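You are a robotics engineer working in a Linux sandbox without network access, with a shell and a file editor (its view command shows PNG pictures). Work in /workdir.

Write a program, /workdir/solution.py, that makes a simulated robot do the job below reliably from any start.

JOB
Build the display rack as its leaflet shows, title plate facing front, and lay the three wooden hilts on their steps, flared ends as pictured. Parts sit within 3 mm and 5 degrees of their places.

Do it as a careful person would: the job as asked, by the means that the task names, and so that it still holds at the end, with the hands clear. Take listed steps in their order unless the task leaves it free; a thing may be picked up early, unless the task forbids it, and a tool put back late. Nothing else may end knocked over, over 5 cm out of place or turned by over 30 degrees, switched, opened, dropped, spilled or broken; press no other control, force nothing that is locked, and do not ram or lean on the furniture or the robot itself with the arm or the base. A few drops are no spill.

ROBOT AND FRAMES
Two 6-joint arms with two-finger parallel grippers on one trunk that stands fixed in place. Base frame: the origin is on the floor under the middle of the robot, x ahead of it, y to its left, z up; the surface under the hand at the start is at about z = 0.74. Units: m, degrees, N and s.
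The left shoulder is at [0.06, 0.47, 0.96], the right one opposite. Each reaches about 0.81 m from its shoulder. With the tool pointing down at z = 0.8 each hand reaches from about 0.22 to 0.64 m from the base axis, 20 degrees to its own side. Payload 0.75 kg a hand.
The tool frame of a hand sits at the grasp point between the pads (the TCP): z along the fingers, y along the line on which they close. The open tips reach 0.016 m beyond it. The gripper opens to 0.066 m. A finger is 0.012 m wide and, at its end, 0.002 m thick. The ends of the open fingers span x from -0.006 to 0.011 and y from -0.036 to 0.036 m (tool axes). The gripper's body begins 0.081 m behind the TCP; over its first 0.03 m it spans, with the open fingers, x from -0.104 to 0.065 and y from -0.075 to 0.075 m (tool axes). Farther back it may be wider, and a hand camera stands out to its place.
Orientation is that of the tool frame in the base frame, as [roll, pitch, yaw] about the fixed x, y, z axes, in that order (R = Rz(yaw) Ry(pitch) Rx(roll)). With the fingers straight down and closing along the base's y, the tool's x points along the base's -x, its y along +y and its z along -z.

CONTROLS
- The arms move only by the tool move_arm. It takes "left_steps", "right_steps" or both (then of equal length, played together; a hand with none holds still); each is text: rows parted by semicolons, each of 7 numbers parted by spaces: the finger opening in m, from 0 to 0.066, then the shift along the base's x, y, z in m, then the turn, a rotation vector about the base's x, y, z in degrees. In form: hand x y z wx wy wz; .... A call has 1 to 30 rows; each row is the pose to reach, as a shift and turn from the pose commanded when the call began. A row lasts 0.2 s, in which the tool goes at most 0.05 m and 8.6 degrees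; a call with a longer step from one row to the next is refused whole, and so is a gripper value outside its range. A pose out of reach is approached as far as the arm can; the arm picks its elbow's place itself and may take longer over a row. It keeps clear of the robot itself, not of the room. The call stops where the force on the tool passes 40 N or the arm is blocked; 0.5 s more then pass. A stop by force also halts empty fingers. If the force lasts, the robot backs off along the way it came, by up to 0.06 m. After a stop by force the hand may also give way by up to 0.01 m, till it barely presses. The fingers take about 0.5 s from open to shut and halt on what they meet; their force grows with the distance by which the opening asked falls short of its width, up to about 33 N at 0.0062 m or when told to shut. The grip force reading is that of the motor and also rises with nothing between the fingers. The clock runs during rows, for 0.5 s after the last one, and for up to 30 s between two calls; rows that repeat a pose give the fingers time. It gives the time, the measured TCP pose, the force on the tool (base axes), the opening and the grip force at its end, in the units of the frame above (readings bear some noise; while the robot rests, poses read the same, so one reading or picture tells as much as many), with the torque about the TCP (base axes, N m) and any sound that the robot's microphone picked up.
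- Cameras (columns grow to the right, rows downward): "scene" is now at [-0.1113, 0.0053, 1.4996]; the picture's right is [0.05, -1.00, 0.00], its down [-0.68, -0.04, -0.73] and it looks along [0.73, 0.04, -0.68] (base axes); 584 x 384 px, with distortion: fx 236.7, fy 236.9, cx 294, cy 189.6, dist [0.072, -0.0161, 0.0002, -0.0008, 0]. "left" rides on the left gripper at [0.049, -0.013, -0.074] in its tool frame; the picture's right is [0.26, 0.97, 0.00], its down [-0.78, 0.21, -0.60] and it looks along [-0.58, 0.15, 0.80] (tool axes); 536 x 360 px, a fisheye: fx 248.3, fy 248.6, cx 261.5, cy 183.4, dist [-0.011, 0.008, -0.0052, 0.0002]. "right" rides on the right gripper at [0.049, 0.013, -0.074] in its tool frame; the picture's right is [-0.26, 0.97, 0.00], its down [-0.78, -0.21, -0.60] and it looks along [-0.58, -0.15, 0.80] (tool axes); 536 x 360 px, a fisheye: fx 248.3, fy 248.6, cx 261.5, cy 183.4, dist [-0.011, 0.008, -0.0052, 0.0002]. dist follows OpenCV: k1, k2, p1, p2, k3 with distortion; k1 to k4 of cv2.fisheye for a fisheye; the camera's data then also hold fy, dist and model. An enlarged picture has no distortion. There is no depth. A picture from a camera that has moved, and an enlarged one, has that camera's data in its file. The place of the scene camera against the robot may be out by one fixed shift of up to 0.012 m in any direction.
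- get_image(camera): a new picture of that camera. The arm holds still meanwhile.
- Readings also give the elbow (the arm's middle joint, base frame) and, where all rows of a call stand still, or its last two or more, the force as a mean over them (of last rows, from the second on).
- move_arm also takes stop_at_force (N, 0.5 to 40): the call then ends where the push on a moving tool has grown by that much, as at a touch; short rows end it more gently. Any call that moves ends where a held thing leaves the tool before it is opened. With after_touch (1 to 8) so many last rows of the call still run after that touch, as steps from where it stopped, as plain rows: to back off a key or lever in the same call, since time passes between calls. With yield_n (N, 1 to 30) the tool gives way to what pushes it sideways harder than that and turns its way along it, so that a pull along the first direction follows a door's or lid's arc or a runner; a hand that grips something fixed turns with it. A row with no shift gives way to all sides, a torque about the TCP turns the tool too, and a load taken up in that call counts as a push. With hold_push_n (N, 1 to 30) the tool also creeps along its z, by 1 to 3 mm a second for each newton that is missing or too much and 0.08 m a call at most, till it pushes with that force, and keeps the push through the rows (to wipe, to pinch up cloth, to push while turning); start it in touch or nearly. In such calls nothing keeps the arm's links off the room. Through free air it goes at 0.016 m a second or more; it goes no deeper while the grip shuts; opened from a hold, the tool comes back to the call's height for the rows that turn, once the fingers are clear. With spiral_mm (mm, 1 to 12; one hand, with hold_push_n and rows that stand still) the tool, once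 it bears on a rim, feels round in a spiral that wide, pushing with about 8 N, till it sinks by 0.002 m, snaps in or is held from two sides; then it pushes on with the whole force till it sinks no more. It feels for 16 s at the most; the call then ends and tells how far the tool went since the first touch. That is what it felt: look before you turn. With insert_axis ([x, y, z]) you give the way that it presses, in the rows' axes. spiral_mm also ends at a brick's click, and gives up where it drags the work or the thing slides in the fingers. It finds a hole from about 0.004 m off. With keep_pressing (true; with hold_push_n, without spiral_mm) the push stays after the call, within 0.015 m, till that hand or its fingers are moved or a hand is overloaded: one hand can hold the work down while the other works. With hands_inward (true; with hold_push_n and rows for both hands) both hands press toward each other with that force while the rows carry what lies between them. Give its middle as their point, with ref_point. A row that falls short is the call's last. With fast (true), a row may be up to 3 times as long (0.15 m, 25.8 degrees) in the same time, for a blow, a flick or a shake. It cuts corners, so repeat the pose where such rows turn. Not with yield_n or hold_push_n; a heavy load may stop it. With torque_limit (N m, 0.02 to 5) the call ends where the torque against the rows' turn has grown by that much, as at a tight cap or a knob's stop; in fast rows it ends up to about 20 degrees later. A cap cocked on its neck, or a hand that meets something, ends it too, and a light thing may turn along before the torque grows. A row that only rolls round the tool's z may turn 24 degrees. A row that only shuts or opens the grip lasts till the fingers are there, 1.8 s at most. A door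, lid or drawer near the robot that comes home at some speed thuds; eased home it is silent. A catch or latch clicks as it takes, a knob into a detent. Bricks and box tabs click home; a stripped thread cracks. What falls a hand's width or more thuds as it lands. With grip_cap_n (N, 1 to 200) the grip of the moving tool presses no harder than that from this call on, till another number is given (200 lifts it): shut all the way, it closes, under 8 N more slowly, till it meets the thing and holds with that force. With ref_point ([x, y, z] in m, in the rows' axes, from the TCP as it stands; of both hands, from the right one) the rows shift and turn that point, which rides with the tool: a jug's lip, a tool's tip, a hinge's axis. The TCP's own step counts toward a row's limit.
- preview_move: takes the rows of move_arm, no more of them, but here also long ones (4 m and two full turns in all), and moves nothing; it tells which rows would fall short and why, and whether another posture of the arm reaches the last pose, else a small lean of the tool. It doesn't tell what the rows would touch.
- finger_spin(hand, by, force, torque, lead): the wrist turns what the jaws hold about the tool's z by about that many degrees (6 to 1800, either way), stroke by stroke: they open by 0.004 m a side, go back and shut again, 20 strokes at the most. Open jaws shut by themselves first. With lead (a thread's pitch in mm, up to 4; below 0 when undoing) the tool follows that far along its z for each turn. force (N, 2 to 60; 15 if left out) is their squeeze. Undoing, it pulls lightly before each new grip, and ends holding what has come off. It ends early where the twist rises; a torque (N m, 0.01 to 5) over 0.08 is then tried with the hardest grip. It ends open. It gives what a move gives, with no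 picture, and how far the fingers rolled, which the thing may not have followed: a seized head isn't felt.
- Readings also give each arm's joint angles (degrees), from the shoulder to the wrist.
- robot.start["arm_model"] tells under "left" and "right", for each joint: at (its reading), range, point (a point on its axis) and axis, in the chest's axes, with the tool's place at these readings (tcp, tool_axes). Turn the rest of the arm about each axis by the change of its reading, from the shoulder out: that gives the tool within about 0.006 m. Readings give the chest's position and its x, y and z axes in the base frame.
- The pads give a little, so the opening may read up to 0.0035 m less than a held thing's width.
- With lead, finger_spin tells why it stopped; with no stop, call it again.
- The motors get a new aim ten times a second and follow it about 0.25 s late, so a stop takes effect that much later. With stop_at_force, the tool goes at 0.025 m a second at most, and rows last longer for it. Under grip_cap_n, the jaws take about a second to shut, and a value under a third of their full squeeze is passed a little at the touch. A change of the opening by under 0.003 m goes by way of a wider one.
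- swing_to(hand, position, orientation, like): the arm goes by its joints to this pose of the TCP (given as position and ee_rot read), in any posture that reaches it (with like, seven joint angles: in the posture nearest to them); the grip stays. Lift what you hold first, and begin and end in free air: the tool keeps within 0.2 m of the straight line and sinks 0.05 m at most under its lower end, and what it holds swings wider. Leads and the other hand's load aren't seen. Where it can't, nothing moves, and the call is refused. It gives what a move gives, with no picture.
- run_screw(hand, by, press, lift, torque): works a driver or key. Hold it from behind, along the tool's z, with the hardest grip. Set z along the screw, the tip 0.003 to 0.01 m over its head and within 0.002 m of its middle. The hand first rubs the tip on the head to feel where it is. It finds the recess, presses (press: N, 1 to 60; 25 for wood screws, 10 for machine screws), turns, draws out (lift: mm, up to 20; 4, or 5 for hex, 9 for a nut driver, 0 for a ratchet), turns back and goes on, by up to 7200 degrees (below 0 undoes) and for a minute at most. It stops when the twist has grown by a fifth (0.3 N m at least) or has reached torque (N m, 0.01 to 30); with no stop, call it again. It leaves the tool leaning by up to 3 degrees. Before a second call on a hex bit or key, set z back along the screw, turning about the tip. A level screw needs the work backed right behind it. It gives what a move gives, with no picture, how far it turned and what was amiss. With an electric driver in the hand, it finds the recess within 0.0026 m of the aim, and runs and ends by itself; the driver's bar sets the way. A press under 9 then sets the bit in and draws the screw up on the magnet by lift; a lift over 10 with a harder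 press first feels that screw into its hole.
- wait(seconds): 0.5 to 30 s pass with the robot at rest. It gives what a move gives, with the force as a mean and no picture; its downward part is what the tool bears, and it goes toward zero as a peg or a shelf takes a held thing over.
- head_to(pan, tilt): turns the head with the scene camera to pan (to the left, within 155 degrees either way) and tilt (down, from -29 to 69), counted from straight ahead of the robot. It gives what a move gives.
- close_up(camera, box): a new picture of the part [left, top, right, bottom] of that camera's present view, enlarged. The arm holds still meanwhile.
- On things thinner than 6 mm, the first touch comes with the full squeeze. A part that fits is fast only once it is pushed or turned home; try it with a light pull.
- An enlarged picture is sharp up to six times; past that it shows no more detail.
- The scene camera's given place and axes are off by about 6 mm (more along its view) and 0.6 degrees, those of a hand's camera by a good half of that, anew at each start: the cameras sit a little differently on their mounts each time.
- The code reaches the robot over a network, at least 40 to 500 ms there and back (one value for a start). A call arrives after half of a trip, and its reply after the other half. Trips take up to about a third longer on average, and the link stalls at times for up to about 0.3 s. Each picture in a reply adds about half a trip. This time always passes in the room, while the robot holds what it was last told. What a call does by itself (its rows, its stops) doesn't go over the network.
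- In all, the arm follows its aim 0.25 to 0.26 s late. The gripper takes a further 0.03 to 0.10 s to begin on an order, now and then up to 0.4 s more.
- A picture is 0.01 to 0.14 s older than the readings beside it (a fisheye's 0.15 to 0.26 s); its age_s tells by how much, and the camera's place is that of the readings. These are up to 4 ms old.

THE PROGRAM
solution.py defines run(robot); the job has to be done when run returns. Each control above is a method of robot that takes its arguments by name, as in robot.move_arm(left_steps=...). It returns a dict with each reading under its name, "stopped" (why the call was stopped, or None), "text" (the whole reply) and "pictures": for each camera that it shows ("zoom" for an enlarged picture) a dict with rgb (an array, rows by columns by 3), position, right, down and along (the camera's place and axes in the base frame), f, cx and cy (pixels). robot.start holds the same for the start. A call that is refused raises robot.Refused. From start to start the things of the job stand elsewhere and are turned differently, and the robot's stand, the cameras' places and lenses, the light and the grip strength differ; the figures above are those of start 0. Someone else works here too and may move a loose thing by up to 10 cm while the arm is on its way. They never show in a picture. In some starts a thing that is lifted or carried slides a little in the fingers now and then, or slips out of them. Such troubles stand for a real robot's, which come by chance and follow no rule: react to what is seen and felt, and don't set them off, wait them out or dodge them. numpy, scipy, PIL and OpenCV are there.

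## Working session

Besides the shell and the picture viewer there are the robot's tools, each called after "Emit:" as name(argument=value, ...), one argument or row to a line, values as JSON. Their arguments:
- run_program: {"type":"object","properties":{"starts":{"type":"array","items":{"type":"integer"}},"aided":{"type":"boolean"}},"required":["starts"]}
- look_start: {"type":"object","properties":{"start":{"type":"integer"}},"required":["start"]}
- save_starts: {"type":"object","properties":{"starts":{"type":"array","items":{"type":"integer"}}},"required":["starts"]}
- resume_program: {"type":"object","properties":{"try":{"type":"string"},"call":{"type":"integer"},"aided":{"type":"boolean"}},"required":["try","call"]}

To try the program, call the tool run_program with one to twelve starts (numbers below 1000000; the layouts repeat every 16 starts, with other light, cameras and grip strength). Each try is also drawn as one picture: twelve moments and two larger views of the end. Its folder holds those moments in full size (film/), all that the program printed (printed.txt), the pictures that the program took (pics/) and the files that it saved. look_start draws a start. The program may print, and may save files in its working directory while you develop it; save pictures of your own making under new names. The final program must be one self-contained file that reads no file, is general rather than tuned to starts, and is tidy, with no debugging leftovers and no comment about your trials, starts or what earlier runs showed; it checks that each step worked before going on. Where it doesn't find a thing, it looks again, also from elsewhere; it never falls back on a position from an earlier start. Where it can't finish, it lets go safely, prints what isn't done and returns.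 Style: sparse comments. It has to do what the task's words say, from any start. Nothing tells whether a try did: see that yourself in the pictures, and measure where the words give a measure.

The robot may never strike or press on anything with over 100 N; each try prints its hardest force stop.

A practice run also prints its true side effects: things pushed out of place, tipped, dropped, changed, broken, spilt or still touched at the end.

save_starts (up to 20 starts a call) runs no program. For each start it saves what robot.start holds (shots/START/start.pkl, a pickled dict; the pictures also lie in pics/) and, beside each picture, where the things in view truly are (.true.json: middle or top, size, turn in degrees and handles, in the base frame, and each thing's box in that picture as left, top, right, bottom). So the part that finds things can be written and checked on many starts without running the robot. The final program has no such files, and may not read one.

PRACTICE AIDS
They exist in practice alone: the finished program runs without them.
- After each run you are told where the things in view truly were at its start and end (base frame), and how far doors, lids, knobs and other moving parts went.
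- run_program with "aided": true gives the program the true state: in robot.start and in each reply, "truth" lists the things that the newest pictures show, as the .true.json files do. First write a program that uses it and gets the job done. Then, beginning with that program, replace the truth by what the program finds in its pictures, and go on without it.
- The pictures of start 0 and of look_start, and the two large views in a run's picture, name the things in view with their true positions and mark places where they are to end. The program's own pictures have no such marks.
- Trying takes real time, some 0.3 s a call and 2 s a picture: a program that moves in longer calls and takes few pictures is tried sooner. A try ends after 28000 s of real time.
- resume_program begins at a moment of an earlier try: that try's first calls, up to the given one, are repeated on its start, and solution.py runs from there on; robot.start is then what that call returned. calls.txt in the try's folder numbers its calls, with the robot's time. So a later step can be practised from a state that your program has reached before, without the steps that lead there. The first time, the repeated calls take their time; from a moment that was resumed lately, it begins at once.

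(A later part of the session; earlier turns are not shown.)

```bash
cd /workdir && cat src/b_vision.py src/c_kin.py
```

```text
# ---------------------------------------------------------------- model-based vision

class Frame:
    """A pose under a parent frame, with a prior for fitting and an optional shape."""

    def __init__(self, T=None, parent=None, shape=None, name="", grow=-0.4 * MM):
        self.T = np.eye(4) if T is None else T
        self.parent, self.shape, self.name, self.grow = parent, shape, name, grow
        self.mean, self.root, self.cov = self.T, np.eye(6) * 1e3, np.eye(6) * 1e-6

    @property
    def world(self):
        return self.T if self.parent is None else self.parent.world @ self.T

    def under(self, other):
        return self is other or (self.parent is not None and self.parent.under(other))

    def attach(self, parent):
        self.T = self.world if parent is None else inv(parent.world) @ self.world
        self.parent = parent

    def expect(self, sigma, T=None):
        if T is not None:
            self.T = T
        self.mean = self.T
        self.cov = np.diag(np.square(sigma)) if np.ndim(sigma) == 1 else sigma
        self.root = np.linalg.cholesky(np.linalg.inv(self.cov)).T
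        return self


class View:
    def __init__(self, picture, frame):
        self.frame = frame
        self.f = np.array([picture["f"], picture.get("fy", picture["f"])], float)
        self.c = np.array([picture["cx"], picture["cy"]], float)
        self.model = picture.get("model", "pinhole")
        self.k = np.array(picture.get("dist", np.zeros(5)), float)
        self.rgb = np.asarray(picture["rgb"])
        self.size = np.array(self.rgb.shape[1::-1])
        self.image = cv2.GaussianBlur(self.rgb.astype(np.float32), (0, 0), 0.7)
        self.blurred = {0: self.image}
        self.bystanders = []

    def smooth(self, sigma):
        if sigma not in self.blurred:
            self.blurred[sigma] = cv2.GaussianBlur(self.image, (0, 0), sigma)
        return self.blurred[sigma]

    def pixels(self, P):
        k = self.k
        if self.model == "fisheye":
            r = np.maximum(np.hypot(P[..., 0], P[..., 1]), 1e-12)
            t = np.minimum(np.arctan2(r, P[..., 2]), 1.7)
            s = t * t
            return P[..., :2] * (t * (1 + s * (k[0] + s * (k[1] + s * (k[2] + s * k[3])))) / r)[..., None] * self.f + self.c
        p = P[..., :2] / np.maximum(P[..., 2:], 1e-4)
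        if self.model != "pinhole":
            x, y = p[..., 0], p[..., 1]
            s = np.minimum(x * x + y * y, 3)
            p = p * (1 + s * (k[0] + s * k[1]))[..., None] + np.stack(
                [2 * k[2] * x * y + k[3] * (s + 2 * x * x), k[2] * (s + 2 * y * y) + 2 * k[3] * x * y], -1)
        return p * self.f + self.c

    def project(self, P):
        return self.pixels(apply(inv(self.frame.world), P))

    def rays(self, uv):
        """World directions of pixels."""
        p = ((np.asarray(uv, float).reshape(-1, 2) - self.c) / self.f)
        if self.model == "fisheye":
            r = np.maximum(np.linalg.norm(p, axis=1), 1e-9)
            t = r.copy()
            for _ in range(5):
                t = r / (1 + t * t * np.polyval(self.k[3::-1], t * t))
            d = np.c_[p * (np.sin(t) / r)[:, None], np.cos(t)]
        else:
            q = cv2.undistortPoints(p[:, None], np.eye(3), self.k)[:, 0]
            d = unit(np.c_[q, np.ones(len(q))])
        return d @ self.frame.world[:3, :3].T

    def on_plane(self, uv, z):
        eye, d = self.frame.world[:3, 3], self.rays(uv)
        return eye + d * ((z - eye[2]) / np.minimum(d[:, 2], -1e-3))[:, None]

    def inside(self, uv, margin=4):
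        ok = ((uv > margin) & (uv < self.size - 1 - margin)).all(-1)
        if self.model == "fisheye":
            ok &= np.linalg.norm((uv - self.c) / self.f, axis=-1) < 1.0
        return ok

    def derivative(self, P):
        return np.stack([self.pixels(P + e * 1e-5) - self.pixels(P - e * 1e-5) for e in np.eye(3)], -1) / 2e-5


def hidden(eye, P, things):
    out = np.zeros(len(P), bool)
    for thing in things:
        back = inv(thing.world)
        e, Q = apply(back, eye), apply(back, P)
        for solid in thing.shape.solids:
            out |= solid.blocks(e, Q, thing.grow)
    return out


def lookup(image, uv):
    flat = np.clip(uv, -5, 5000).astype(np.float32).reshape(-1, 2)
    pad = -len(flat) % 1024
    flat = np.vstack([flat, np.zeros((pad, 2), np.float32)]).reshape(-1, 1024, 2)
    values = cv2.remap(image, flat, None, cv2.INTER_LINEAR, borderMode=cv2.BORDER_REPLICATE)
    return values.reshape((-1,) + image.shape[2:])[:uv.size // 2].reshape(uv.shape[:-1] + image.shape[2:])


class Marks:
    """Points along the visible edges of one thing in one view."""

    def __init__(self, view, thing, blockers, spacing=5.0):
        self.view, self.thing = view, thing
        eye = view.frame.world[:3, 3]
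        e = thing.shape.edges(apply(inv(thing.world), eye))
        T = inv(view.frame.world) @ thing.world
        a, b = apply(T, e[:, 0:3]), apply(T, e[:, 3:6])
        length = np.arccos(np.clip((unit(a) * unit(b)).sum(1), -1, 1)) * view.f[0]
        count = np.clip(np.round(length / spacing), length > 1.2, 80).astype(int)
        i = np.repeat(np.arange(len(e)), count)
        s = (np.arange(len(i)) - np.repeat(np.cumsum(count) - count, count) + 0.5) / count[i]
        ra, rb = np.linalg.norm(a, axis=1)[i], np.linalg.norm(b, axis=1)[i]
        s = s * ra / (s * ra + (1 - s) * rb)
        P = e[i, 0:3] + s[:, None] * (e[i, 3:6] - e[i, 0:3])
        Q = apply(T, P)
        ok = view.inside(view.pixels(Q)) & (Q[:, 2] > 0.01)
        if ok.any():
            ok[ok] = ~hidden(eye, apply(thing.world, P[ok]), blockers + view.bystanders)
        self.index, self.share, self.P, e, Q = i[ok], s[ok], P[ok], e[i[ok]], Q[ok]
        D = view.derivative(Q) @ T[:3, :3]
        along = unit(np.einsum("nij,nj->ni", D, e[:, 3:6] - e[:, 0:3]))
        normal = np.c_[-along[:, 1], along[:, 0]]
        self.normal = normal * np.where(np.einsum("ni,nij,nj->n", normal, D, e[:, 6:9]) < 0, -1, 1)[:, None]
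        self.uv = view.pixels(Q)
        self.weight, self.sign, self.group = e[:, 9], e[:, 10], e[:, 11].astype(int)
        self.scale = view.f[0] / np.linalg.norm(Q, axis=1)

    def __len__(self):
        return len(self.P)

    def linear(self, free):
        """How far each point has gone along its normal, and the derivative by the free frames."""
        camera = self.view.frame.world
        X = apply(self.thing.world, self.P)
        Q = apply(inv(camera), X)
        g = np.einsum("ni,nij->nj", self.normal, self.view.derivative(Q)) @ camera[:3, :3].T
        J = np.zeros((len(X), 6 * len(free)))
        for k, frame in enumerate(free):
            s = int(self.thing.under(frame)) - int(self.view.frame.under(frame))
            if s:
                W = frame.world
                h = g @ W[:3, :3]
                J[:, 6 * k:6 * k + 6] = s * np.c_[h, np.cross(apply(inv(W), X), h)]
        return ((self.view.pixels(Q) - self.uv) * self.normal).sum(1), J

    def contrast(self, reach, blur=0):
        """Edge strength along each normal at whole pixels, and its gain for the brightness there."""
        s = np.arange(-reach - 1, reach + 2)
        along = np.c_[self.normal[:, 1], -self.normal[:, 0]]
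        uv = self.uv[:, None] + s[None, :, None] * self.normal[:, None]
        image = self.view.smooth(blur)
        lines = [lookup(image, uv + t * along[:, None]) for t in (-1.5, 0, 1.5)]
        mean = sum(lines) / 3
        step = (mean[:, 2:] - mean[:, :-2]) / 2
        strength = np.sqrt((step ** 2).mean(-1))
        skew = np.sqrt((((lines[2] - lines[0])[:, 1:-1] / 3) ** 2).mean(-1))
        strength = strength * (strength ** 2 / (strength ** 2 + 3 * skew ** 2 + 1e-6))
        wrong = self.sign[:, None] * step.sum(-1) < 0
        gain = 8 / np.sqrt(mean[:, 1:-1].mean(-1) + 12)
        return np.where(wrong, 0.25, 1) * strength * self.view.inside(uv[:, 1:-1], 1), gain

    def find_edges(self, reach):
        c, gain = self.contrast(reach)
        left, mid, right = c[:, :-2], c[:, 1:-1], c[:, 2:]
        level = mid * gain[:, 1:-1]
        peak = np.where((mid > left) & (mid >= right) & (level > 0.9), level, 0)
        place = np.arange(1 - reach, reach) + 0.5 * (left - right) / np.minimum(left - 2 * mid + right, -1e-6)
        best = np.argsort(-peak, 1)[:, :4]
        self.found, self.strength = np.take_along_axis(place, best, 1), np.take_along_axis(peak, best, 1)

    def match(self, moved, tolerance):
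        """Residual and weight of the likeliest edge for each point."""
        r = self.found - moved[:, None]
        tolerance = tolerance + 0.08 * MM * self.scale[:, None]
        trust = self.strength ** 2 / (self.strength ** 2 + 9)
        fit = np.maximum(1 - (r / (2.2 * tolerance)) ** 2, 0) ** 2
        best = np.argmax(fit * trust * self.strength ** 0.3, 1)[:, None]
        self.residual, self.support = (np.take_along_axis(v, best, 1)[:, 0] for v in (r, fit * trust))
        crowd = np.bincount(self.group, self.support)[self.group]
        variance = 0.5 ** 2 + crowd * (0.15 ** 2 + (0.1 * MM * self.scale) ** 2)
        return self.residual, self.support * self.weight / variance


class Fit:
    """Moves the free frames until the edges of the things lie on the edges in the views."""

    def __init__(self, views, things, blockers, free):
        self.views, self.things, self.blockers, self.free = views, things, blockers, free
        self.marks = []

    def mark(self, spacing):
        marks = (Marks(v, t, self.blockers, spacing) for v in self.views for t in self.things
                 if any(t.under(f) != v.frame.under(f) for f in self.free))
        self.marks = [m for m in marks if len(m)]
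        return bool(self.marks)

    def prior(self):
        n = len(self.free)
        H, g = np.zeros((6 * n, 6 * n)), np.zeros(6 * n)
        for k, frame in enumerate(self.free):
            part = slice(6 * k, 6 * k + 6)
            H[part, part] = frame.root.T @ frame.root
            g[part] = H[part, part] @ offset(frame.T, frame.mean)
        return H, g

    def step(self, d):
        for k, frame in enumerate(self.free):
            frame.T = nudge(frame.T, d[6 * k:6 * k + 6])

    def search(self, rounds=3, count=1500):
        """Random search within the priors, on edge strength that sharpens from round to round."""
        rng = np.random.default_rng(0)
        H, g = self.prior()
        root = np.linalg.cholesky(np.linalg.inv(H))
        for stage in range(rounds):
            if not self.mark(9.0):
                return self
            J = np.vstack([m.linear(self.free)[1] for m in self.marks])
            wander = np.percentile(np.linalg.norm(J @ root, axis=1), 80)
            reach = int(np.clip(3 * wander, 6, 90))
            profile = np.vstack([np.multiply(*m.contrast(reach, 1.0 if wander < 8 else 2.0)) for m in self.marks])
            weight = np.concatenate([m.weight / np.sqrt(len(m) + 20) for m in self.marks])
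            if len(J) > 500:
                some = rng.choice(len(J), 500, replace=False)
                J, profile, weight = J[some], profile[some], weight[some]
            profile = (profile / (profile + 3)).astype(np.float32)
            weight = weight / weight.sum()
            H, g = self.prior()
            centre = np.linalg.solve(H, g)
            seeds, width = np.zeros((1, len(H))), 1.0
            for _ in range(5):
                blur = max(0.8, 0.22 * wander * width)
                soft = cv2.GaussianBlur(profile, (2 * int(3 * blur) + 1, 1), blur)
                soft = np.pad(soft - soft.mean(1, keepdims=True), ((0, 0), (1, 1)))
                d = seeds[rng.integers(len(seeds), size=count)] + width * rng.standard_normal((count, len(H))) @ root.T
                d[:len(seeds)] = seeds
                column = np.clip(np.rint(d @ J.T).astype(int) + reach + 1, 0, 2 * reach + 2)
                score = soft[np.arange(len(J)), column] @ weight
                score -= 0.002 * np.einsum("ni,ij,nj->n", d - centre, H, d - centre) / len(self.free)
                seeds, width = d[np.argsort(-score)[:20]], width * 0.55
            self.step(seeds[0])
            root = root * 0.4
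        return self

    def refine(self, tolerances=(3.0, 1.5, 0.9)):
        H = self.prior()[0]
        for tolerance in tolerances:
            if not self.mark(5.0):
                break
            for m in self.marks:
                m.find_edges(int(3 * tolerance + 4))
            for _ in range(4):
                H, g = self.prior()
                for m in self.marks:
                    moved, J = m.linear(self.free)
                    r, w = m.match(moved, tolerance)
                    H += J.T @ (J * w[:, None])
                    g += J.T @ (r * w)
                self.step(np.linalg.solve(H, g))
        self.cov = np.linalg.inv(H)
        for k, frame in enumerate(self.free):
            frame.cov = self.cov[6 * k:6 * k + 6, 6 * k:6 * k + 6]
        return self

    def quality(self, *things, view=None):
        """The share of the edge points that found their edge, and their number."""
        marks = [m for m in self.marks if (not things or m.thing in things) and view in (None, m.view)]
        total = sum(m.weight.sum() for m in marks)
        return sum((m.support * m.weight).sum() for m in marks) / (total + 1e-9), sum(map(len, marks))


def camera_pose(picture):
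    R = np.array([picture[k] for k in ("right", "down", "along")], float).T
    u, _, v = np.linalg.svd(R)
    return pose(picture["position"], u @ v)


# ---------------------------------------------------------------- kinematics

JOINTS = [0, 1, 3, 4, 5, 6]
UPPER_ARM, FOREARM, HAND = np.array([0.05955, 0, 0.3]), 0.3, 0.1997


def rz(a):
    c, s = np.cos(a), np.sin(a)
    return np.array([[c, -s, 0], [s, c, 0], [0, 0, 1]])


def ry(a):
    c, s = np.cos(a), np.sin(a)
    return np.array([[c, 0, s], [0, 1, 0], [-s, 0, c]])


class Chain:
    """One arm; joint angles in radians, without the dummy third joint."""

    def __init__(self, model, chest):
        self.shoulder = np.array(chest) + model["point"][1]
        self.way = np.sign(model["axis"][0][2])
        self.low, self.high = np.radians(np.array(model["range"])[JOINTS]).T

    def links(self, q):
        base = rz(self.way * q[0])
        upper, fore = base @ ry(q[1]), base @ ry(q[1] + q[2])
        elbow = self.shoulder + upper @ UPPER_ARM
        wrist = elbow + fore[:, 2] * FOREARM
        rolled = fore @ rz(self.way * q[3])
        tool = rolled @ ry(q[4]) @ rz(self.way * q[5])
        axes = np.array([self.way * EZ, base[:, 1], base[:, 1], self.way * fore[:, 2], rolled[:, 1],
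                         self.way * tool[:, 2]])
        points = np.array([self.shoulder, self.shoulder, elbow, wrist, wrist, wrist])
        return pose(wrist + tool[:, 2] * HAND, tool), axes, points

    def fk(self, q):
        return self.links(q)[0]

    def jacobian(self, q):
        """Motion of the tool in its own axes by the joints."""
        T, axes, points = self.links(q)
        return np.vstack([(np.cross(axes, T[:3, 3] - points) @ T[:3, :3]).T, (axes @ T[:3, :3]).T])

    def solutions(self, T, margin=0.0):
        d = T[:3, 3] - T[:3, 2] * HAND - self.shoulder
        upper, reach = np.linalg.norm(UPPER_ARM), np.linalg.norm(d)
        c = (reach ** 2 - upper ** 2 - FOREARM ** 2) / (2 * upper * FOREARM)
        if abs(c) > 1:
            return []
        bend, crank = np.arccos(c), np.arctan2(UPPER_ARM[0], UPPER_ARM[2])
        waist = np.arctan2(d[1], d[0])
        lean = np.arctan2(np.hypot(d[0], d[1]), d[2]) - np.arctan2(FOREARM * np.sin(bend), upper + FOREARM * c)
        M = (rz(waist) @ ry(lean + bend)).T @ T[:3, :3]
        found = []
        for s in (1, -1):
            q = np.array([self.way * waist, lean - crank, bend + crank, self.way * np.arctan2(s * M[1, 2], s * M[0, 2]),
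                          s * np.arccos(np.clip(M[2, 2], -1, 1)), self.way * np.arctan2(s * M[2, 1], -s * M[2, 0])])
            if (q > self.low + margin).all() and (q < self.high - margin).all():
                found.append(q)
        return found

    def from_reading(self, angles, T):
        """The joint angles, sharpened by the finer reading of the tool's place."""
        q = np.radians(np.array(angles)[JOINTS])
        w = np.r_[np.full(3, 1 / (0.1 * MM)), np.full(3, 1 / np.radians(0.1))]
        A = np.vstack([self.jacobian(q) * w[:, None], np.eye(6) / np.radians(0.1)])
        return q + np.linalg.lstsq(A, np.r_[offset(self.fk(q), T) * w, np.zeros(6)], rcond=None)[0]


def read_pose(reply, side):
    return pose(reply[side + "_position"], Rotation.from_euler("xyz", reply[side + "_ee_rot"], degrees=True).as_matrix())
```

```bash
cd /workdir && cat src/d_parts.py src/e_arm.py
```

```text
# ---------------------------------------------------------------- the kit, in mm from the middle of the plinth's place

TABLE, PLINTH_TOP = -12.0, 19.0
SLOT_X, SLOT_Y, PLATE_X = 12.5, 70.0, -82.5
STEPS = [(-50.0, 30.0), (0.0, 60.0), (50.0, 90.0)]
WINDOW_X, WINDOW_Z, RAIL_HOLE = 47.0, 46.0, 91.0
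HILT_REST, PLATE_DEPTH = 25.0, 8.0
SIDES = (-1, 1)


def mat_shape():
    s = Shape().box((-177.3, 342), (-439.5, 419.4), (TABLE, 0), 0.5, weight=0.3)
    for i, j in itertools.product(SIDES, SIDES):
        for x, y in ((106, 120), (67.5, 158.5)):
            s.turned([(0, 7.5), (11, 7.5), (11, 0)], i * x, j * y, creases=(1,))

    def holder(x, y, length, width, height):
        return s.box((x - length / 2, x + length / 2), (y - width / 2, y + width / 2), (0, height), 0.6)

    for x, y in itertools.product((-137.5, -65.5), (210, 275, 340)):
        holder(x, y, 36.5, 25.5, 12).slot(x, y, 12, 21, 10)
    for x in (12.5, 92.5):
        holder(x, 355, 24.7, 24.7, 20.6).bore(x, 355, 20.6, 4.5)
    for y in (215, 285):
        holder(57.5, y, 97.4, 29.2, 15.3)
    for y in (-245, -365):
        holder(112.5, y, 28, 8, 10)
    for x, y, i in itertools.product((-122.5, -47.5, 27.5), (-250, -370), SIDES):
        s.block((x + i * 11, x + i * 21), (y - 5, y + 5), (0, 13))
    return holder(-152.5, 0, 14.3, 91, 7.5)


def room_shape():
    s = Shape().block((-400, 900), (-1000, 1000), (-200, TABLE))
    s.block((-400, 900), (505, 1000), (TABLE, 70))
    return s.solid([(x, y, z) for x, z in ((148, 0), (250, 330), (330, 0)) for y in (-222, 163)])


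def plinth_shape():
    s = Shape(1).box((-97.3, 97.3), (-150, 150), (0, PLINTH_TOP), 1.0)
    for j in SIDES:
        s.slot(SLOT_X, j * SLOT_Y, PLINTH_TOP, 80.6, 12.6)
    return s.slot(PLATE_X, 0, PLINTH_TOP, 4.0, 81.2)


def tenon(s, half, width, depth):
    s.slab([(-half, -depth), (half, -depth), (half, 0), (-half, 0)], width, 0.4, skip=(2,))
    return s.block((-half, half), (-width, width), (-depth, 1))


def upright_shape():
    s = Shape().slab([(-75, 0), (75, 0), (75, 89.8), (25, 89.8), (25, 59.9), (-25, 59.9), (-25, 30), (-75, 30)], 9.5, 0.5)
    for x, z in STEPS:
        s.block((x - 25, 75), (-9.5, 9.5), (0, z)).slot(x, 0, z, 20.5, 9.4)
    for j in SIDES:
        s.rim([[WINDOW_X + i * 12.4, j * 9.5, WINDOW_Z + k * 7.3] for i, k in ((-1, -1), (1, -1), (1, 1), (-1, 1))], j * EY)
    return tenon(s, 40, 6, 15)


def saddle_shape():
    outline = [(-21, 0), (21, 0), (21, 20.2), (16.4, 20.2), (0, 3.9), (-16.4, 20.2), (-21, 20.2)]
    s = Shape(1).slab(outline, 8, 0.5)
    for i in SIDES:
        s.solid([(i * x, y, z) for x, z in outline[1:5] + [(0, 0)] for y in (-8, 8)])
    return tenon(s, 10, 4.5, 10.3)


def peg_shape():
    p = [(0, 0), (0, 3.6), (20.2, 3.6), (20.2, 10.4), (24.7, 10.4), (29.5, 5.65), (43.4, 5.65), (49, 7.4),
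         (58.4, 7.4), (60, 6.5), (60, 0)]
    return Shape(1).turned(p, creases=(4,), body=[p[:3], p[3:6], p[5:7], p[6:]])


def rail_shape():
    s = Shape().faceted([(i * (114 + d), j * (12 - d), k * (6.8 - d))
                         for i, j, k, d in itertools.product(SIDES, SIDES, SIDES, (0, 2))], 0.5)
    for i, up in itertools.product(SIDES, SIDES):
        s.bore(i * RAIL_HOLE, 0, up * 6.8, 4.05, up)
    return s


def plate_shape():
    return Shape().box((-1.45, 1.45), (-40, 40), (0, 30), 0.2, foot=1)


def hilt_shape():
    knob = [(-105, 0), (-105, 7.5), (-99, 14), (-95, 14), (-92, 13), (-88, 15), (-46, 15), (-42, 15), (-41, 15)]
    flare = [(33, 15), (34, 15), (38, 15), (83, 15), (86, 10), (92, 10), (97, 19), (105, 19), (105, 0)]
    s = Shape().turned(knob, creases=(6, 7)).turned(flare, creases=(1, 2), body=[flare[:5], flare[4:6], flare[5:]])
    return s.turned([(-41, 16.5), (33, 16.5)], outline=False)


# ---------------------------------------------------------------- the gripper, in mm in the tool's axes

WIDEST, TIP = 66.0, np.array([3.0, 0, 16.0])


def finger_shape(side):
    def face(x, z, back=0.0):
        return np.array([x, side * (0.1012 * (16 - z) - 0.22 + back), z])

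    inner, s = unit([0, -side, -0.1]), Shape(1)
    a, b, c = face(7.9, 16), face(-1.8, 16), face(1.9, -1.55)
    s.edge(b, face(-25.5, -50.4), inner, unit([-1, 0, 0.28])).edge(a, b, inner, EZ)
    s.edge(face(7.9, 16, 2), [14.4, side * 15.5, -15.4], unit([1, 0, 0.2]), unit([0, side, 0.45]))
    s.edge(c, face(-17, -54.4), inner, unit([1, 0, -0.3]), -1, 0.6, 1)
    s.edge(c, face(6.8, -26), inner, unit([-1, 0, -0.2]), -1, 0.6)
    blade = ((7.9, 16, 2), (-1.8, 16, 2), (18, -34, 20), (-20, -34, 20))
    root = ((18, -34, 20), (-20, -34, 20), (27, -45, 19), (-28, -48, 19), (27, -58, 18), (-28, -58, 18),
            (18, -72, 17), (-21, -72, 17))
    for piece in (blade, root):
        s.solid([face(x, z, k * back) for x, z, back in piece for k in (0, 1)])
    return s


def palm_shape(side):
    s = Shape().block((-26, 26), (-75, 75), (-102, -70)).block((-42, 30), (-25, 25), (-175, -80))
    s.solid([(x, y - side * 13, z) for x, z in ((26, -76), (49, -71), (63, -84), (49, -97), (26, -92)) for y in (-12, 12)])
    return s.solid([(x, y, z) for x, z in ((-41, -110), (-74, -106), (-111, -92), (-121, -117), (-84, -139), (-41, -136))
                    for y in (-25, 25)])


def nominal_mount(side):
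    return camera_pose(dict(position=[0.0485, -0.013 * side, -0.0742], right=[0.26 * side, 0.966, 0],
                            down=[-0.775, 0.207 * side, -0.6], along=[-0.58, 0.153 * side, 0.8]))


FINGER_SHAPES = {side: finger_shape(side) for side in SIDES}
PALM_SHAPES = {side: palm_shape(side) for side in SIDES}


def fingers_at(T, opening):
    return [(T @ at(0, s * opening / 2, 0), FINGER_SHAPES[s]) for s in SIDES]


# ---------------------------------------------------------------- one arm, calibrated by what its camera sees

FRICTION = np.radians([0.31, 0.3, 0.44, 0.15, 0.1, 0.24])
LOAD_FRICTION = np.radians([0, 0.08, 0, 0, 0, 0])
SAG = np.radians([0, 0.17, 0.2, 1.5, 0.8, 0])
WANDER, EMPTY = spread(0.6, 0.12), 0.9
DOWN = np.diag([-1.0, 1, -1])
FOREARM_SHAPE = Shape().block((-45, 45), (-35, 35), (-20, 310))
UPPER_ARM_SHAPE = Shape().block((-35, 85), (-40, 40), (0, 330))


class Trouble(Exception):
    pass


class Arm:
    """Poses are in the kit's frame. The error state holds base, joint, local and mount offsets."""

    def __init__(self, robot, side):
        self.robot, self.side, self.name = robot, side, "left" if side > 0 else "right"
        start = robot.start
        self.chain = Chain(start["arm_model"][self.name], start["chest position"])
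        self.base, self.mount = np.eye(4), nominal_mount(side)
        self.told = [offset(self.mount, inv(read_pose(start, self.name)) @ camera_pose(start["pictures"][self.name]))]
        self.mount_quality = 0.4
        self.error = np.zeros(24)
        self.doubt = np.diag(np.r_[spread(9, 0.7), np.radians(np.full(6, 1.6)), WANDER, spread(0.5, 0.3)] ** 2)
        self.camera = Frame()
        self.tool = Frame(inv(self.mount), self.camera, PALM_SHAPES[side])
        self.fingers = [Frame(None, self.tool, FINGER_SHAPES[s], grow=0.8 * MM) for s in SIDES]
        self.held, self.q, self.opening = None, None, WIDEST
        self.bias, self.way = np.zeros(6), np.zeros(6)
        self.rest = self.solve(pose([0.2, 0.62 * side, 1.08], DOWN))
        self.read(start)
        self.calibrate(View(start["pictures"][self.name], self.camera))
        self.anchor()

    # -- model

    def calibrate(self, view):
        """Finds the camera's place on the hand from the empty fingers."""
        fingers = [Frame(f.T, self.tool, f.shape) for f in self.fingers]
        self.tool.T = inv(nominal_mount(self.side))
        self.tool.expect(carried(spread(3, 0.4), self.tool.T))
        quality = Fit([view], fingers, fingers, [self.tool]).search().refine().quality()[0]
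        if quality > self.mount_quality:
            self.mount, self.mount_quality = inv(self.tool.T), quality
        self.tool.T = inv(nudge(self.mount, self.error[18:]))
        self.place(self.q)

    def camera_at(self, q, error=None):
        e = self.error if error is None else error
        pivot = pose(self.chain.shoulder)
        base = self.base @ nudge(pivot, e[:6]) @ inv(pivot)
        return nudge(nudge(base @ self.chain.fk(q + e[6:12]), e[12:18]) @ self.mount, e[18:])

    def tool_at(self, q):
        return self.camera_at(q) @ self.tool.T

    def tool_for(self, X):
        """The tool's pose that puts the held part at X."""
        return X @ inv(self.held.T) @ self.tool.T

    def solve(self, T, margin=0.05):
        """Joint readings that put the tool there, with the wrist well off its singular posture."""
        e, pivot = self.error, pose(self.chain.shoulder)
        base = self.base @ nudge(pivot, e[:6]) @ inv(pivot)
        for q in self.chain.solutions(inv(base) @ T @ inv(nudge(np.eye(4), e[12:18])), margin):
            if q[4] > 0.1 + 2 * margin and q[2] > 0.3 + 2 * margin:
                return q - e[6:12]
        return None

    def sensitivity(self):
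        T = self.camera_at(self.q)
        return np.array([offset(T, self.camera_at(self.q, self.error + d)) for d in np.eye(24) * 1e-5]).T / 1e-5

    def place(self, q):
        if self.q is not None:
            keep = np.ones(24)
            keep[12:18] = np.exp(-np.linalg.norm(q - self.q) / 0.5)
            self.error, self.doubt = self.error * keep, self.doubt * np.outer(keep, keep)
            self.doubt[12:18, 12:18] += np.diag((1 - keep[12:18] ** 2) * WANDER ** 2)
        self.q, self.camera.T = q, self.camera_at(q)

    def predict(self):
        self.J = self.sensitivity()
        self.expected = self.J @ self.doubt @ self.J.T + np.diag(spread(0.15, 0.04) ** 2)
        return self.camera.expect(self.expected, self.camera_at(self.q))

    def learn(self):
        gain = self.doubt @ self.J.T @ np.linalg.inv(self.expected)
        self.error = self.error + gain @ offset(self.camera.mean, self.camera.T)
        self.doubt = self.doubt - gain @ (self.expected - self.camera.cov) @ gain.T
        self.tool.T = inv(nudge(self.mount, self.error[18:]))

    def hand(self, T, opening):
        return fingers_at(T, opening) + [(T, self.tool.shape)]

    def limbs(self, q):
        upper = self.base[:3, :3] @ rz(self.chain.way * q[0]) @ ry(q[1])
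        shoulder = apply(self.base, self.chain.shoulder)
        return [(pose(shoulder + upper @ UPPER_ARM, upper @ ry(q[2])), FOREARM_SHAPE),
                (pose(shoulder, upper), UPPER_ARM_SHAPE)]

    def body(self, q, opening=None):
        T = self.tool_at(q)
        load = [(T @ inv(self.tool.world) @ self.held.world, self.held.shape)] if self.held else []
        return self.hand(T, self.width if opening is None else opening) + load + self.limbs(q)

    # -- controls

    def read(self, reply):
        self.width = reply[self.name + "_grip_width"] / MM
        for s, finger in zip(SIDES, self.fingers):
            finger.T = at(0, s * self.width / 2, 0)
        self.place(self.chain.from_reading(reply[self.name + "_joint angles"], read_pose(reply, self.name)))

    def picture(self):
        """A new view. Its camera data also tell where the joints have come to rest."""
        picture = self.robot.get_image(camera=self.name)["pictures"][self.name]
        read, nominal = self.chain.fk(self.q), nominal_mount(self.side)
        self.told.append(offset(nominal, inv(read) @ camera_pose(picture)))
        T = camera_pose(picture) @ inv(nudge(nominal, np.median(self.told, axis=0)))
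        self.place(self.q + np.linalg.lstsq(self.chain.jacobian(self.q), offset(read, T), rcond=1e-3)[0])
        return View(picture, self.camera)

    def anchor(self):
        """Makes the commanded pose a known one, where the arm is."""
        self.way = np.zeros(6)
        self.aim = self.q + self.lead(self.q, self.way)
        T = self.chain.fk(self.aim)
        self.read(self.robot.swing_to(hand=self.name, position=T[:3, 3].tolist(),
                                      orientation=Rotation.from_matrix(T[:3, :3]).as_euler("xyz", degrees=True).tolist(),
                                      like=np.degrees(np.insert(self.aim, 2, 0)).tolist()))

    def send(self, aims, opening=None, **options):
        """Plays commanded joint angles as rows."""
        self.opening = self.opening if opening is None else opening
        for k in range(0, len(aims), 30):
            start, rows = self.chain.fk(self.aim), []
            for self.aim in aims[k:k + 30]:
                T = self.chain.fk(self.aim)
                row = np.r_[self.opening * MM, T[:3, 3] - start[:3, 3], np.degrees(logr(T[:3, :3] @ start[:3, :3].T))]
                rows.append(" ".join("%.6f" % v for v in row))
            reply = self.robot.move_arm(**{self.name + "_steps": ";".join(rows)}, **options)
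            self.read(reply)
            if reply["stopped"]:
                self.anchor()
                raise Trouble("the %s arm was stopped: %s" % (self.name, reply["stopped"]))
            if self.held and self.width < EMPTY:
                raise Trouble("the %s slipped out" % self.held.name)

    def lead(self, q, way):
        """How far the command must lie from joints that last went that way."""
        T, axes, points = self.chain.links(q)
        weights = [(2, 7.8, blend(pose(points[1]), pose(points[2]), 0.75)[:3, 3]),
                   (3, 7.2, 0.38 * points[2] + 0.62 * points[3]), (6, 7.4, points[3] + 0.095 * T[:3, 2])]
        load = sum(w * (np.arange(6) < n) * np.cross(axes, p - points)[:, 2] for n, w, p in weights)
        return self.bias + SAG * load + way * (FRICTION + LOAD_FRICTION * np.abs(load))

    def follow(self, path, speed=1.0, rest=0, touching=False, **options):
        """Goes through joint readings, leading each joint by its friction and sag."""
        path = np.vstack([self.q, path])
        fine = np.vstack([np.linspace(a, b, 2 + int(np.abs(b - a).max() / 0.03))[1:] for a, b in zip(path, path[1:])])
        fine = np.vstack([self.q, fine])
        poses = [self.chain.fk(q) for q in fine]
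        cost = [max(d / 0.036, a / 6.5) + 1e-6 for d, a in map(gap, poses, poses[1:])]
        cost = np.r_[0, np.cumsum(cost)] / speed
        s = np.linspace(0, 1, 2 + int(1.25 * cost[-1]))[1:]
        s = cost[-1] * (s - 0.25 * np.sin(2 * np.pi * s) / (2 * np.pi))
        rows = np.array([np.interp(s, cost, column) for column in fine.T]).T
        way, turn, last, aims = self.way, self.q, self.q, []
        for q in rows:
            turned = way * (q - last) <= 0
            turn = np.where(turned, turn, q)
            way = np.where(np.abs(q - turn) > np.radians(0.04), np.sign(q - turn), way)
            aims.append(q + self.lead(q, way))
            last = q
        before, self.way = self.q, way
        self.send(self.shorten(aims) + aims[-1:] * rest, **options)
        miss = self.aim - self.q - self.lead(self.q, way)
        self.bias += miss * (not touching) * ((np.abs(self.q - before) > np.radians(0.08)) | (way * miss > 0))

    def shorten(self, aims):
        rows = [self.aim]
        for aim in aims:
            d, a = gap(self.chain.fk(rows[-1]), self.chain.fk(aim))
            rows.extend(np.linspace(rows[-1], aim, 2 + int(max(d / 0.046, a / 8)))[1:])
        return rows[1:]

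    def line(self, T, start=None, margin=0.0):
        """Joint readings along a straight way of the tool, or None."""
        A = self.tool_at(self.q) if start is None else start
        d, a = gap(A, T)
        path = [self.solve(blend(A, T, s), margin=margin) for s in np.linspace(0, 1, 2 + int(max(d / 0.012, a / 5)))[1:]]
        if any(q is None for q in path) or np.abs(np.diff(path, axis=0)).max(initial=0) > 0.7:
            return None
        return path

    def glide(self, T, speed=0.4, **options):
        path = self.line(T)
        if path is None or np.abs(path[0] - self.q).max() > 0.7:
            raise Trouble("the %s arm can't get there in a straight line" % self.name)
        self.follow(path, speed, **options)

    def motion(self, q, point):
        """How a point that rides with the tool shifts and turns by the joints."""
        T, axes, points = self.chain.links(q + self.error[6:12])
        R = self.base[:3, :3]
        local = apply(inv(self.tool_at(q)), point)
        return np.vstack([R @ np.cross(axes, apply(T, local) - points).T, R @ axes.T])

    def inch(self, point, targets, way):
        """Takes a point that rides with the tool through places nearby and returns where it is due.

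        The command only shifts, since any turn of it makes the tool waver, and the joints' play is allowed for.
        """
        rng, aims, T = np.random.default_rng(0), [], self.chain.fk(self.aim)
        motion, band = self.motion(self.q, point)[:3], self.lead(self.q, 1) - self.lead(self.q, 0)
        rates = np.linalg.inv(self.chain.jacobian(self.aim))[:, :3] @ T[:3, :3].T
        for target in targets:
            plain = best = (target - point) @ self.base[:3, :3]
            for width in (1.5, 0.6, 0.2, 0.05):
                shifts = np.vstack([best, rng.normal(best, width * MM, (300, 3))])
                pull = self.way * band + shifts @ rates.T
                due = point + (pull - np.clip(pull, -band, band)) @ motion.T
                miss = (due - target) @ (np.eye(3) - 0.7 * np.outer(way, way))
                k = np.argmin((miss ** 2).sum(1) + 0.01 * ((shifts - plain) ** 2).sum(1))
                best = shifts[k]
            T, point, self.way = shifted(T, best), due[k], np.clip(pull[k] / band, -1, 1)
            aims.append(min(self.chain.solutions(T, -0.05), key=lambda q: np.abs(q - self.aim).sum()))
        self.send(aims)
        return point

    def grip(self, opening):
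        self.send([self.aim] * 2, opening)

    def relax(self):
        """Takes the push off what the tool bears on."""
        self.way = np.zeros(6)
        self.send(self.shorten([self.q + self.lead(self.q, self.way)]))

    def route(self, goal, obstacles, opening=None, margin=22 * MM):
        """Waypoints to the goal that keep clear: straight out of tight places, and over the top if need be."""
        def clearance(q):
            return obstacles.clearance(self.body(q, opening), 80 * MM, -6 * MM)

        def free(a, b):
            sweep, s = max(np.abs(b - a) @ [0.7, 0.7, 0.5, 0.25, 0.25, 0.12], 1e-6), 0.0
            while s < 1:
                room = clearance(a + s * (b - a))
                if room < need:
                    return False
                s += (room - need + 15 * MM) / sweep
            return True

        def exits(q):
            T, near = self.tool_at(q), clearance(q)
            inward = unit((apply(self.base, self.chain.shoulder) - T[:3, 3]) * [1, 1, 0])
            found = [([q], near)]
            for length, way in itertools.product((0.04, 0.09, 0.16, 0.24), (EZ, -T[:3, 2], unit(EZ + inward))):
                path = self.line(shifted(T, length * way), T)
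                if path is not None and np.abs(path[-1] - q).max() < 1.2:
                    rooms = [clearance(p) for p in path[::2] + path[-1:]]
                    if min(rooms) > min(near, margin) - 2.5 * MM:
                        found.append(([q] + path, rooms[-1]))
            return found

        starts, ends = exits(self.q), exits(goal)
        rng = np.random.default_rng(0)
        for need in (margin, margin / 2, margin / 5):
            pairs = [(a, b) for (a, room_a), (b, room_b) in itertools.product(starts, ends) if min(room_a, room_b) > need]
            for a, b in sorted(pairs, key=lambda p: len(p[0]) + len(p[1]))[:40]:
                if free(a[-1], b[-1]):
                    return a[1:] + b[::-1]
            for _ in range(60 if pairs else 0):
                a, b = pairs[rng.integers(len(pairs))]
                via = (a[-1] + b[-1]) / 2 + rng.normal([0, -0.5, 0, 0, 0, 0], 0.35)
                via = np.clip(via, np.maximum(self.chain.low + 0.1, [-9, -9, 0.5, -9, 0.3, -9]), self.chain.high - 0.1)
                if clearance(via) > need and free(a[-1], via) and free(via, b[-1]):
                    return a[1:] + [via] + b[::-1]
        raise Trouble("the %s arm finds no clear way" % self.name)
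```

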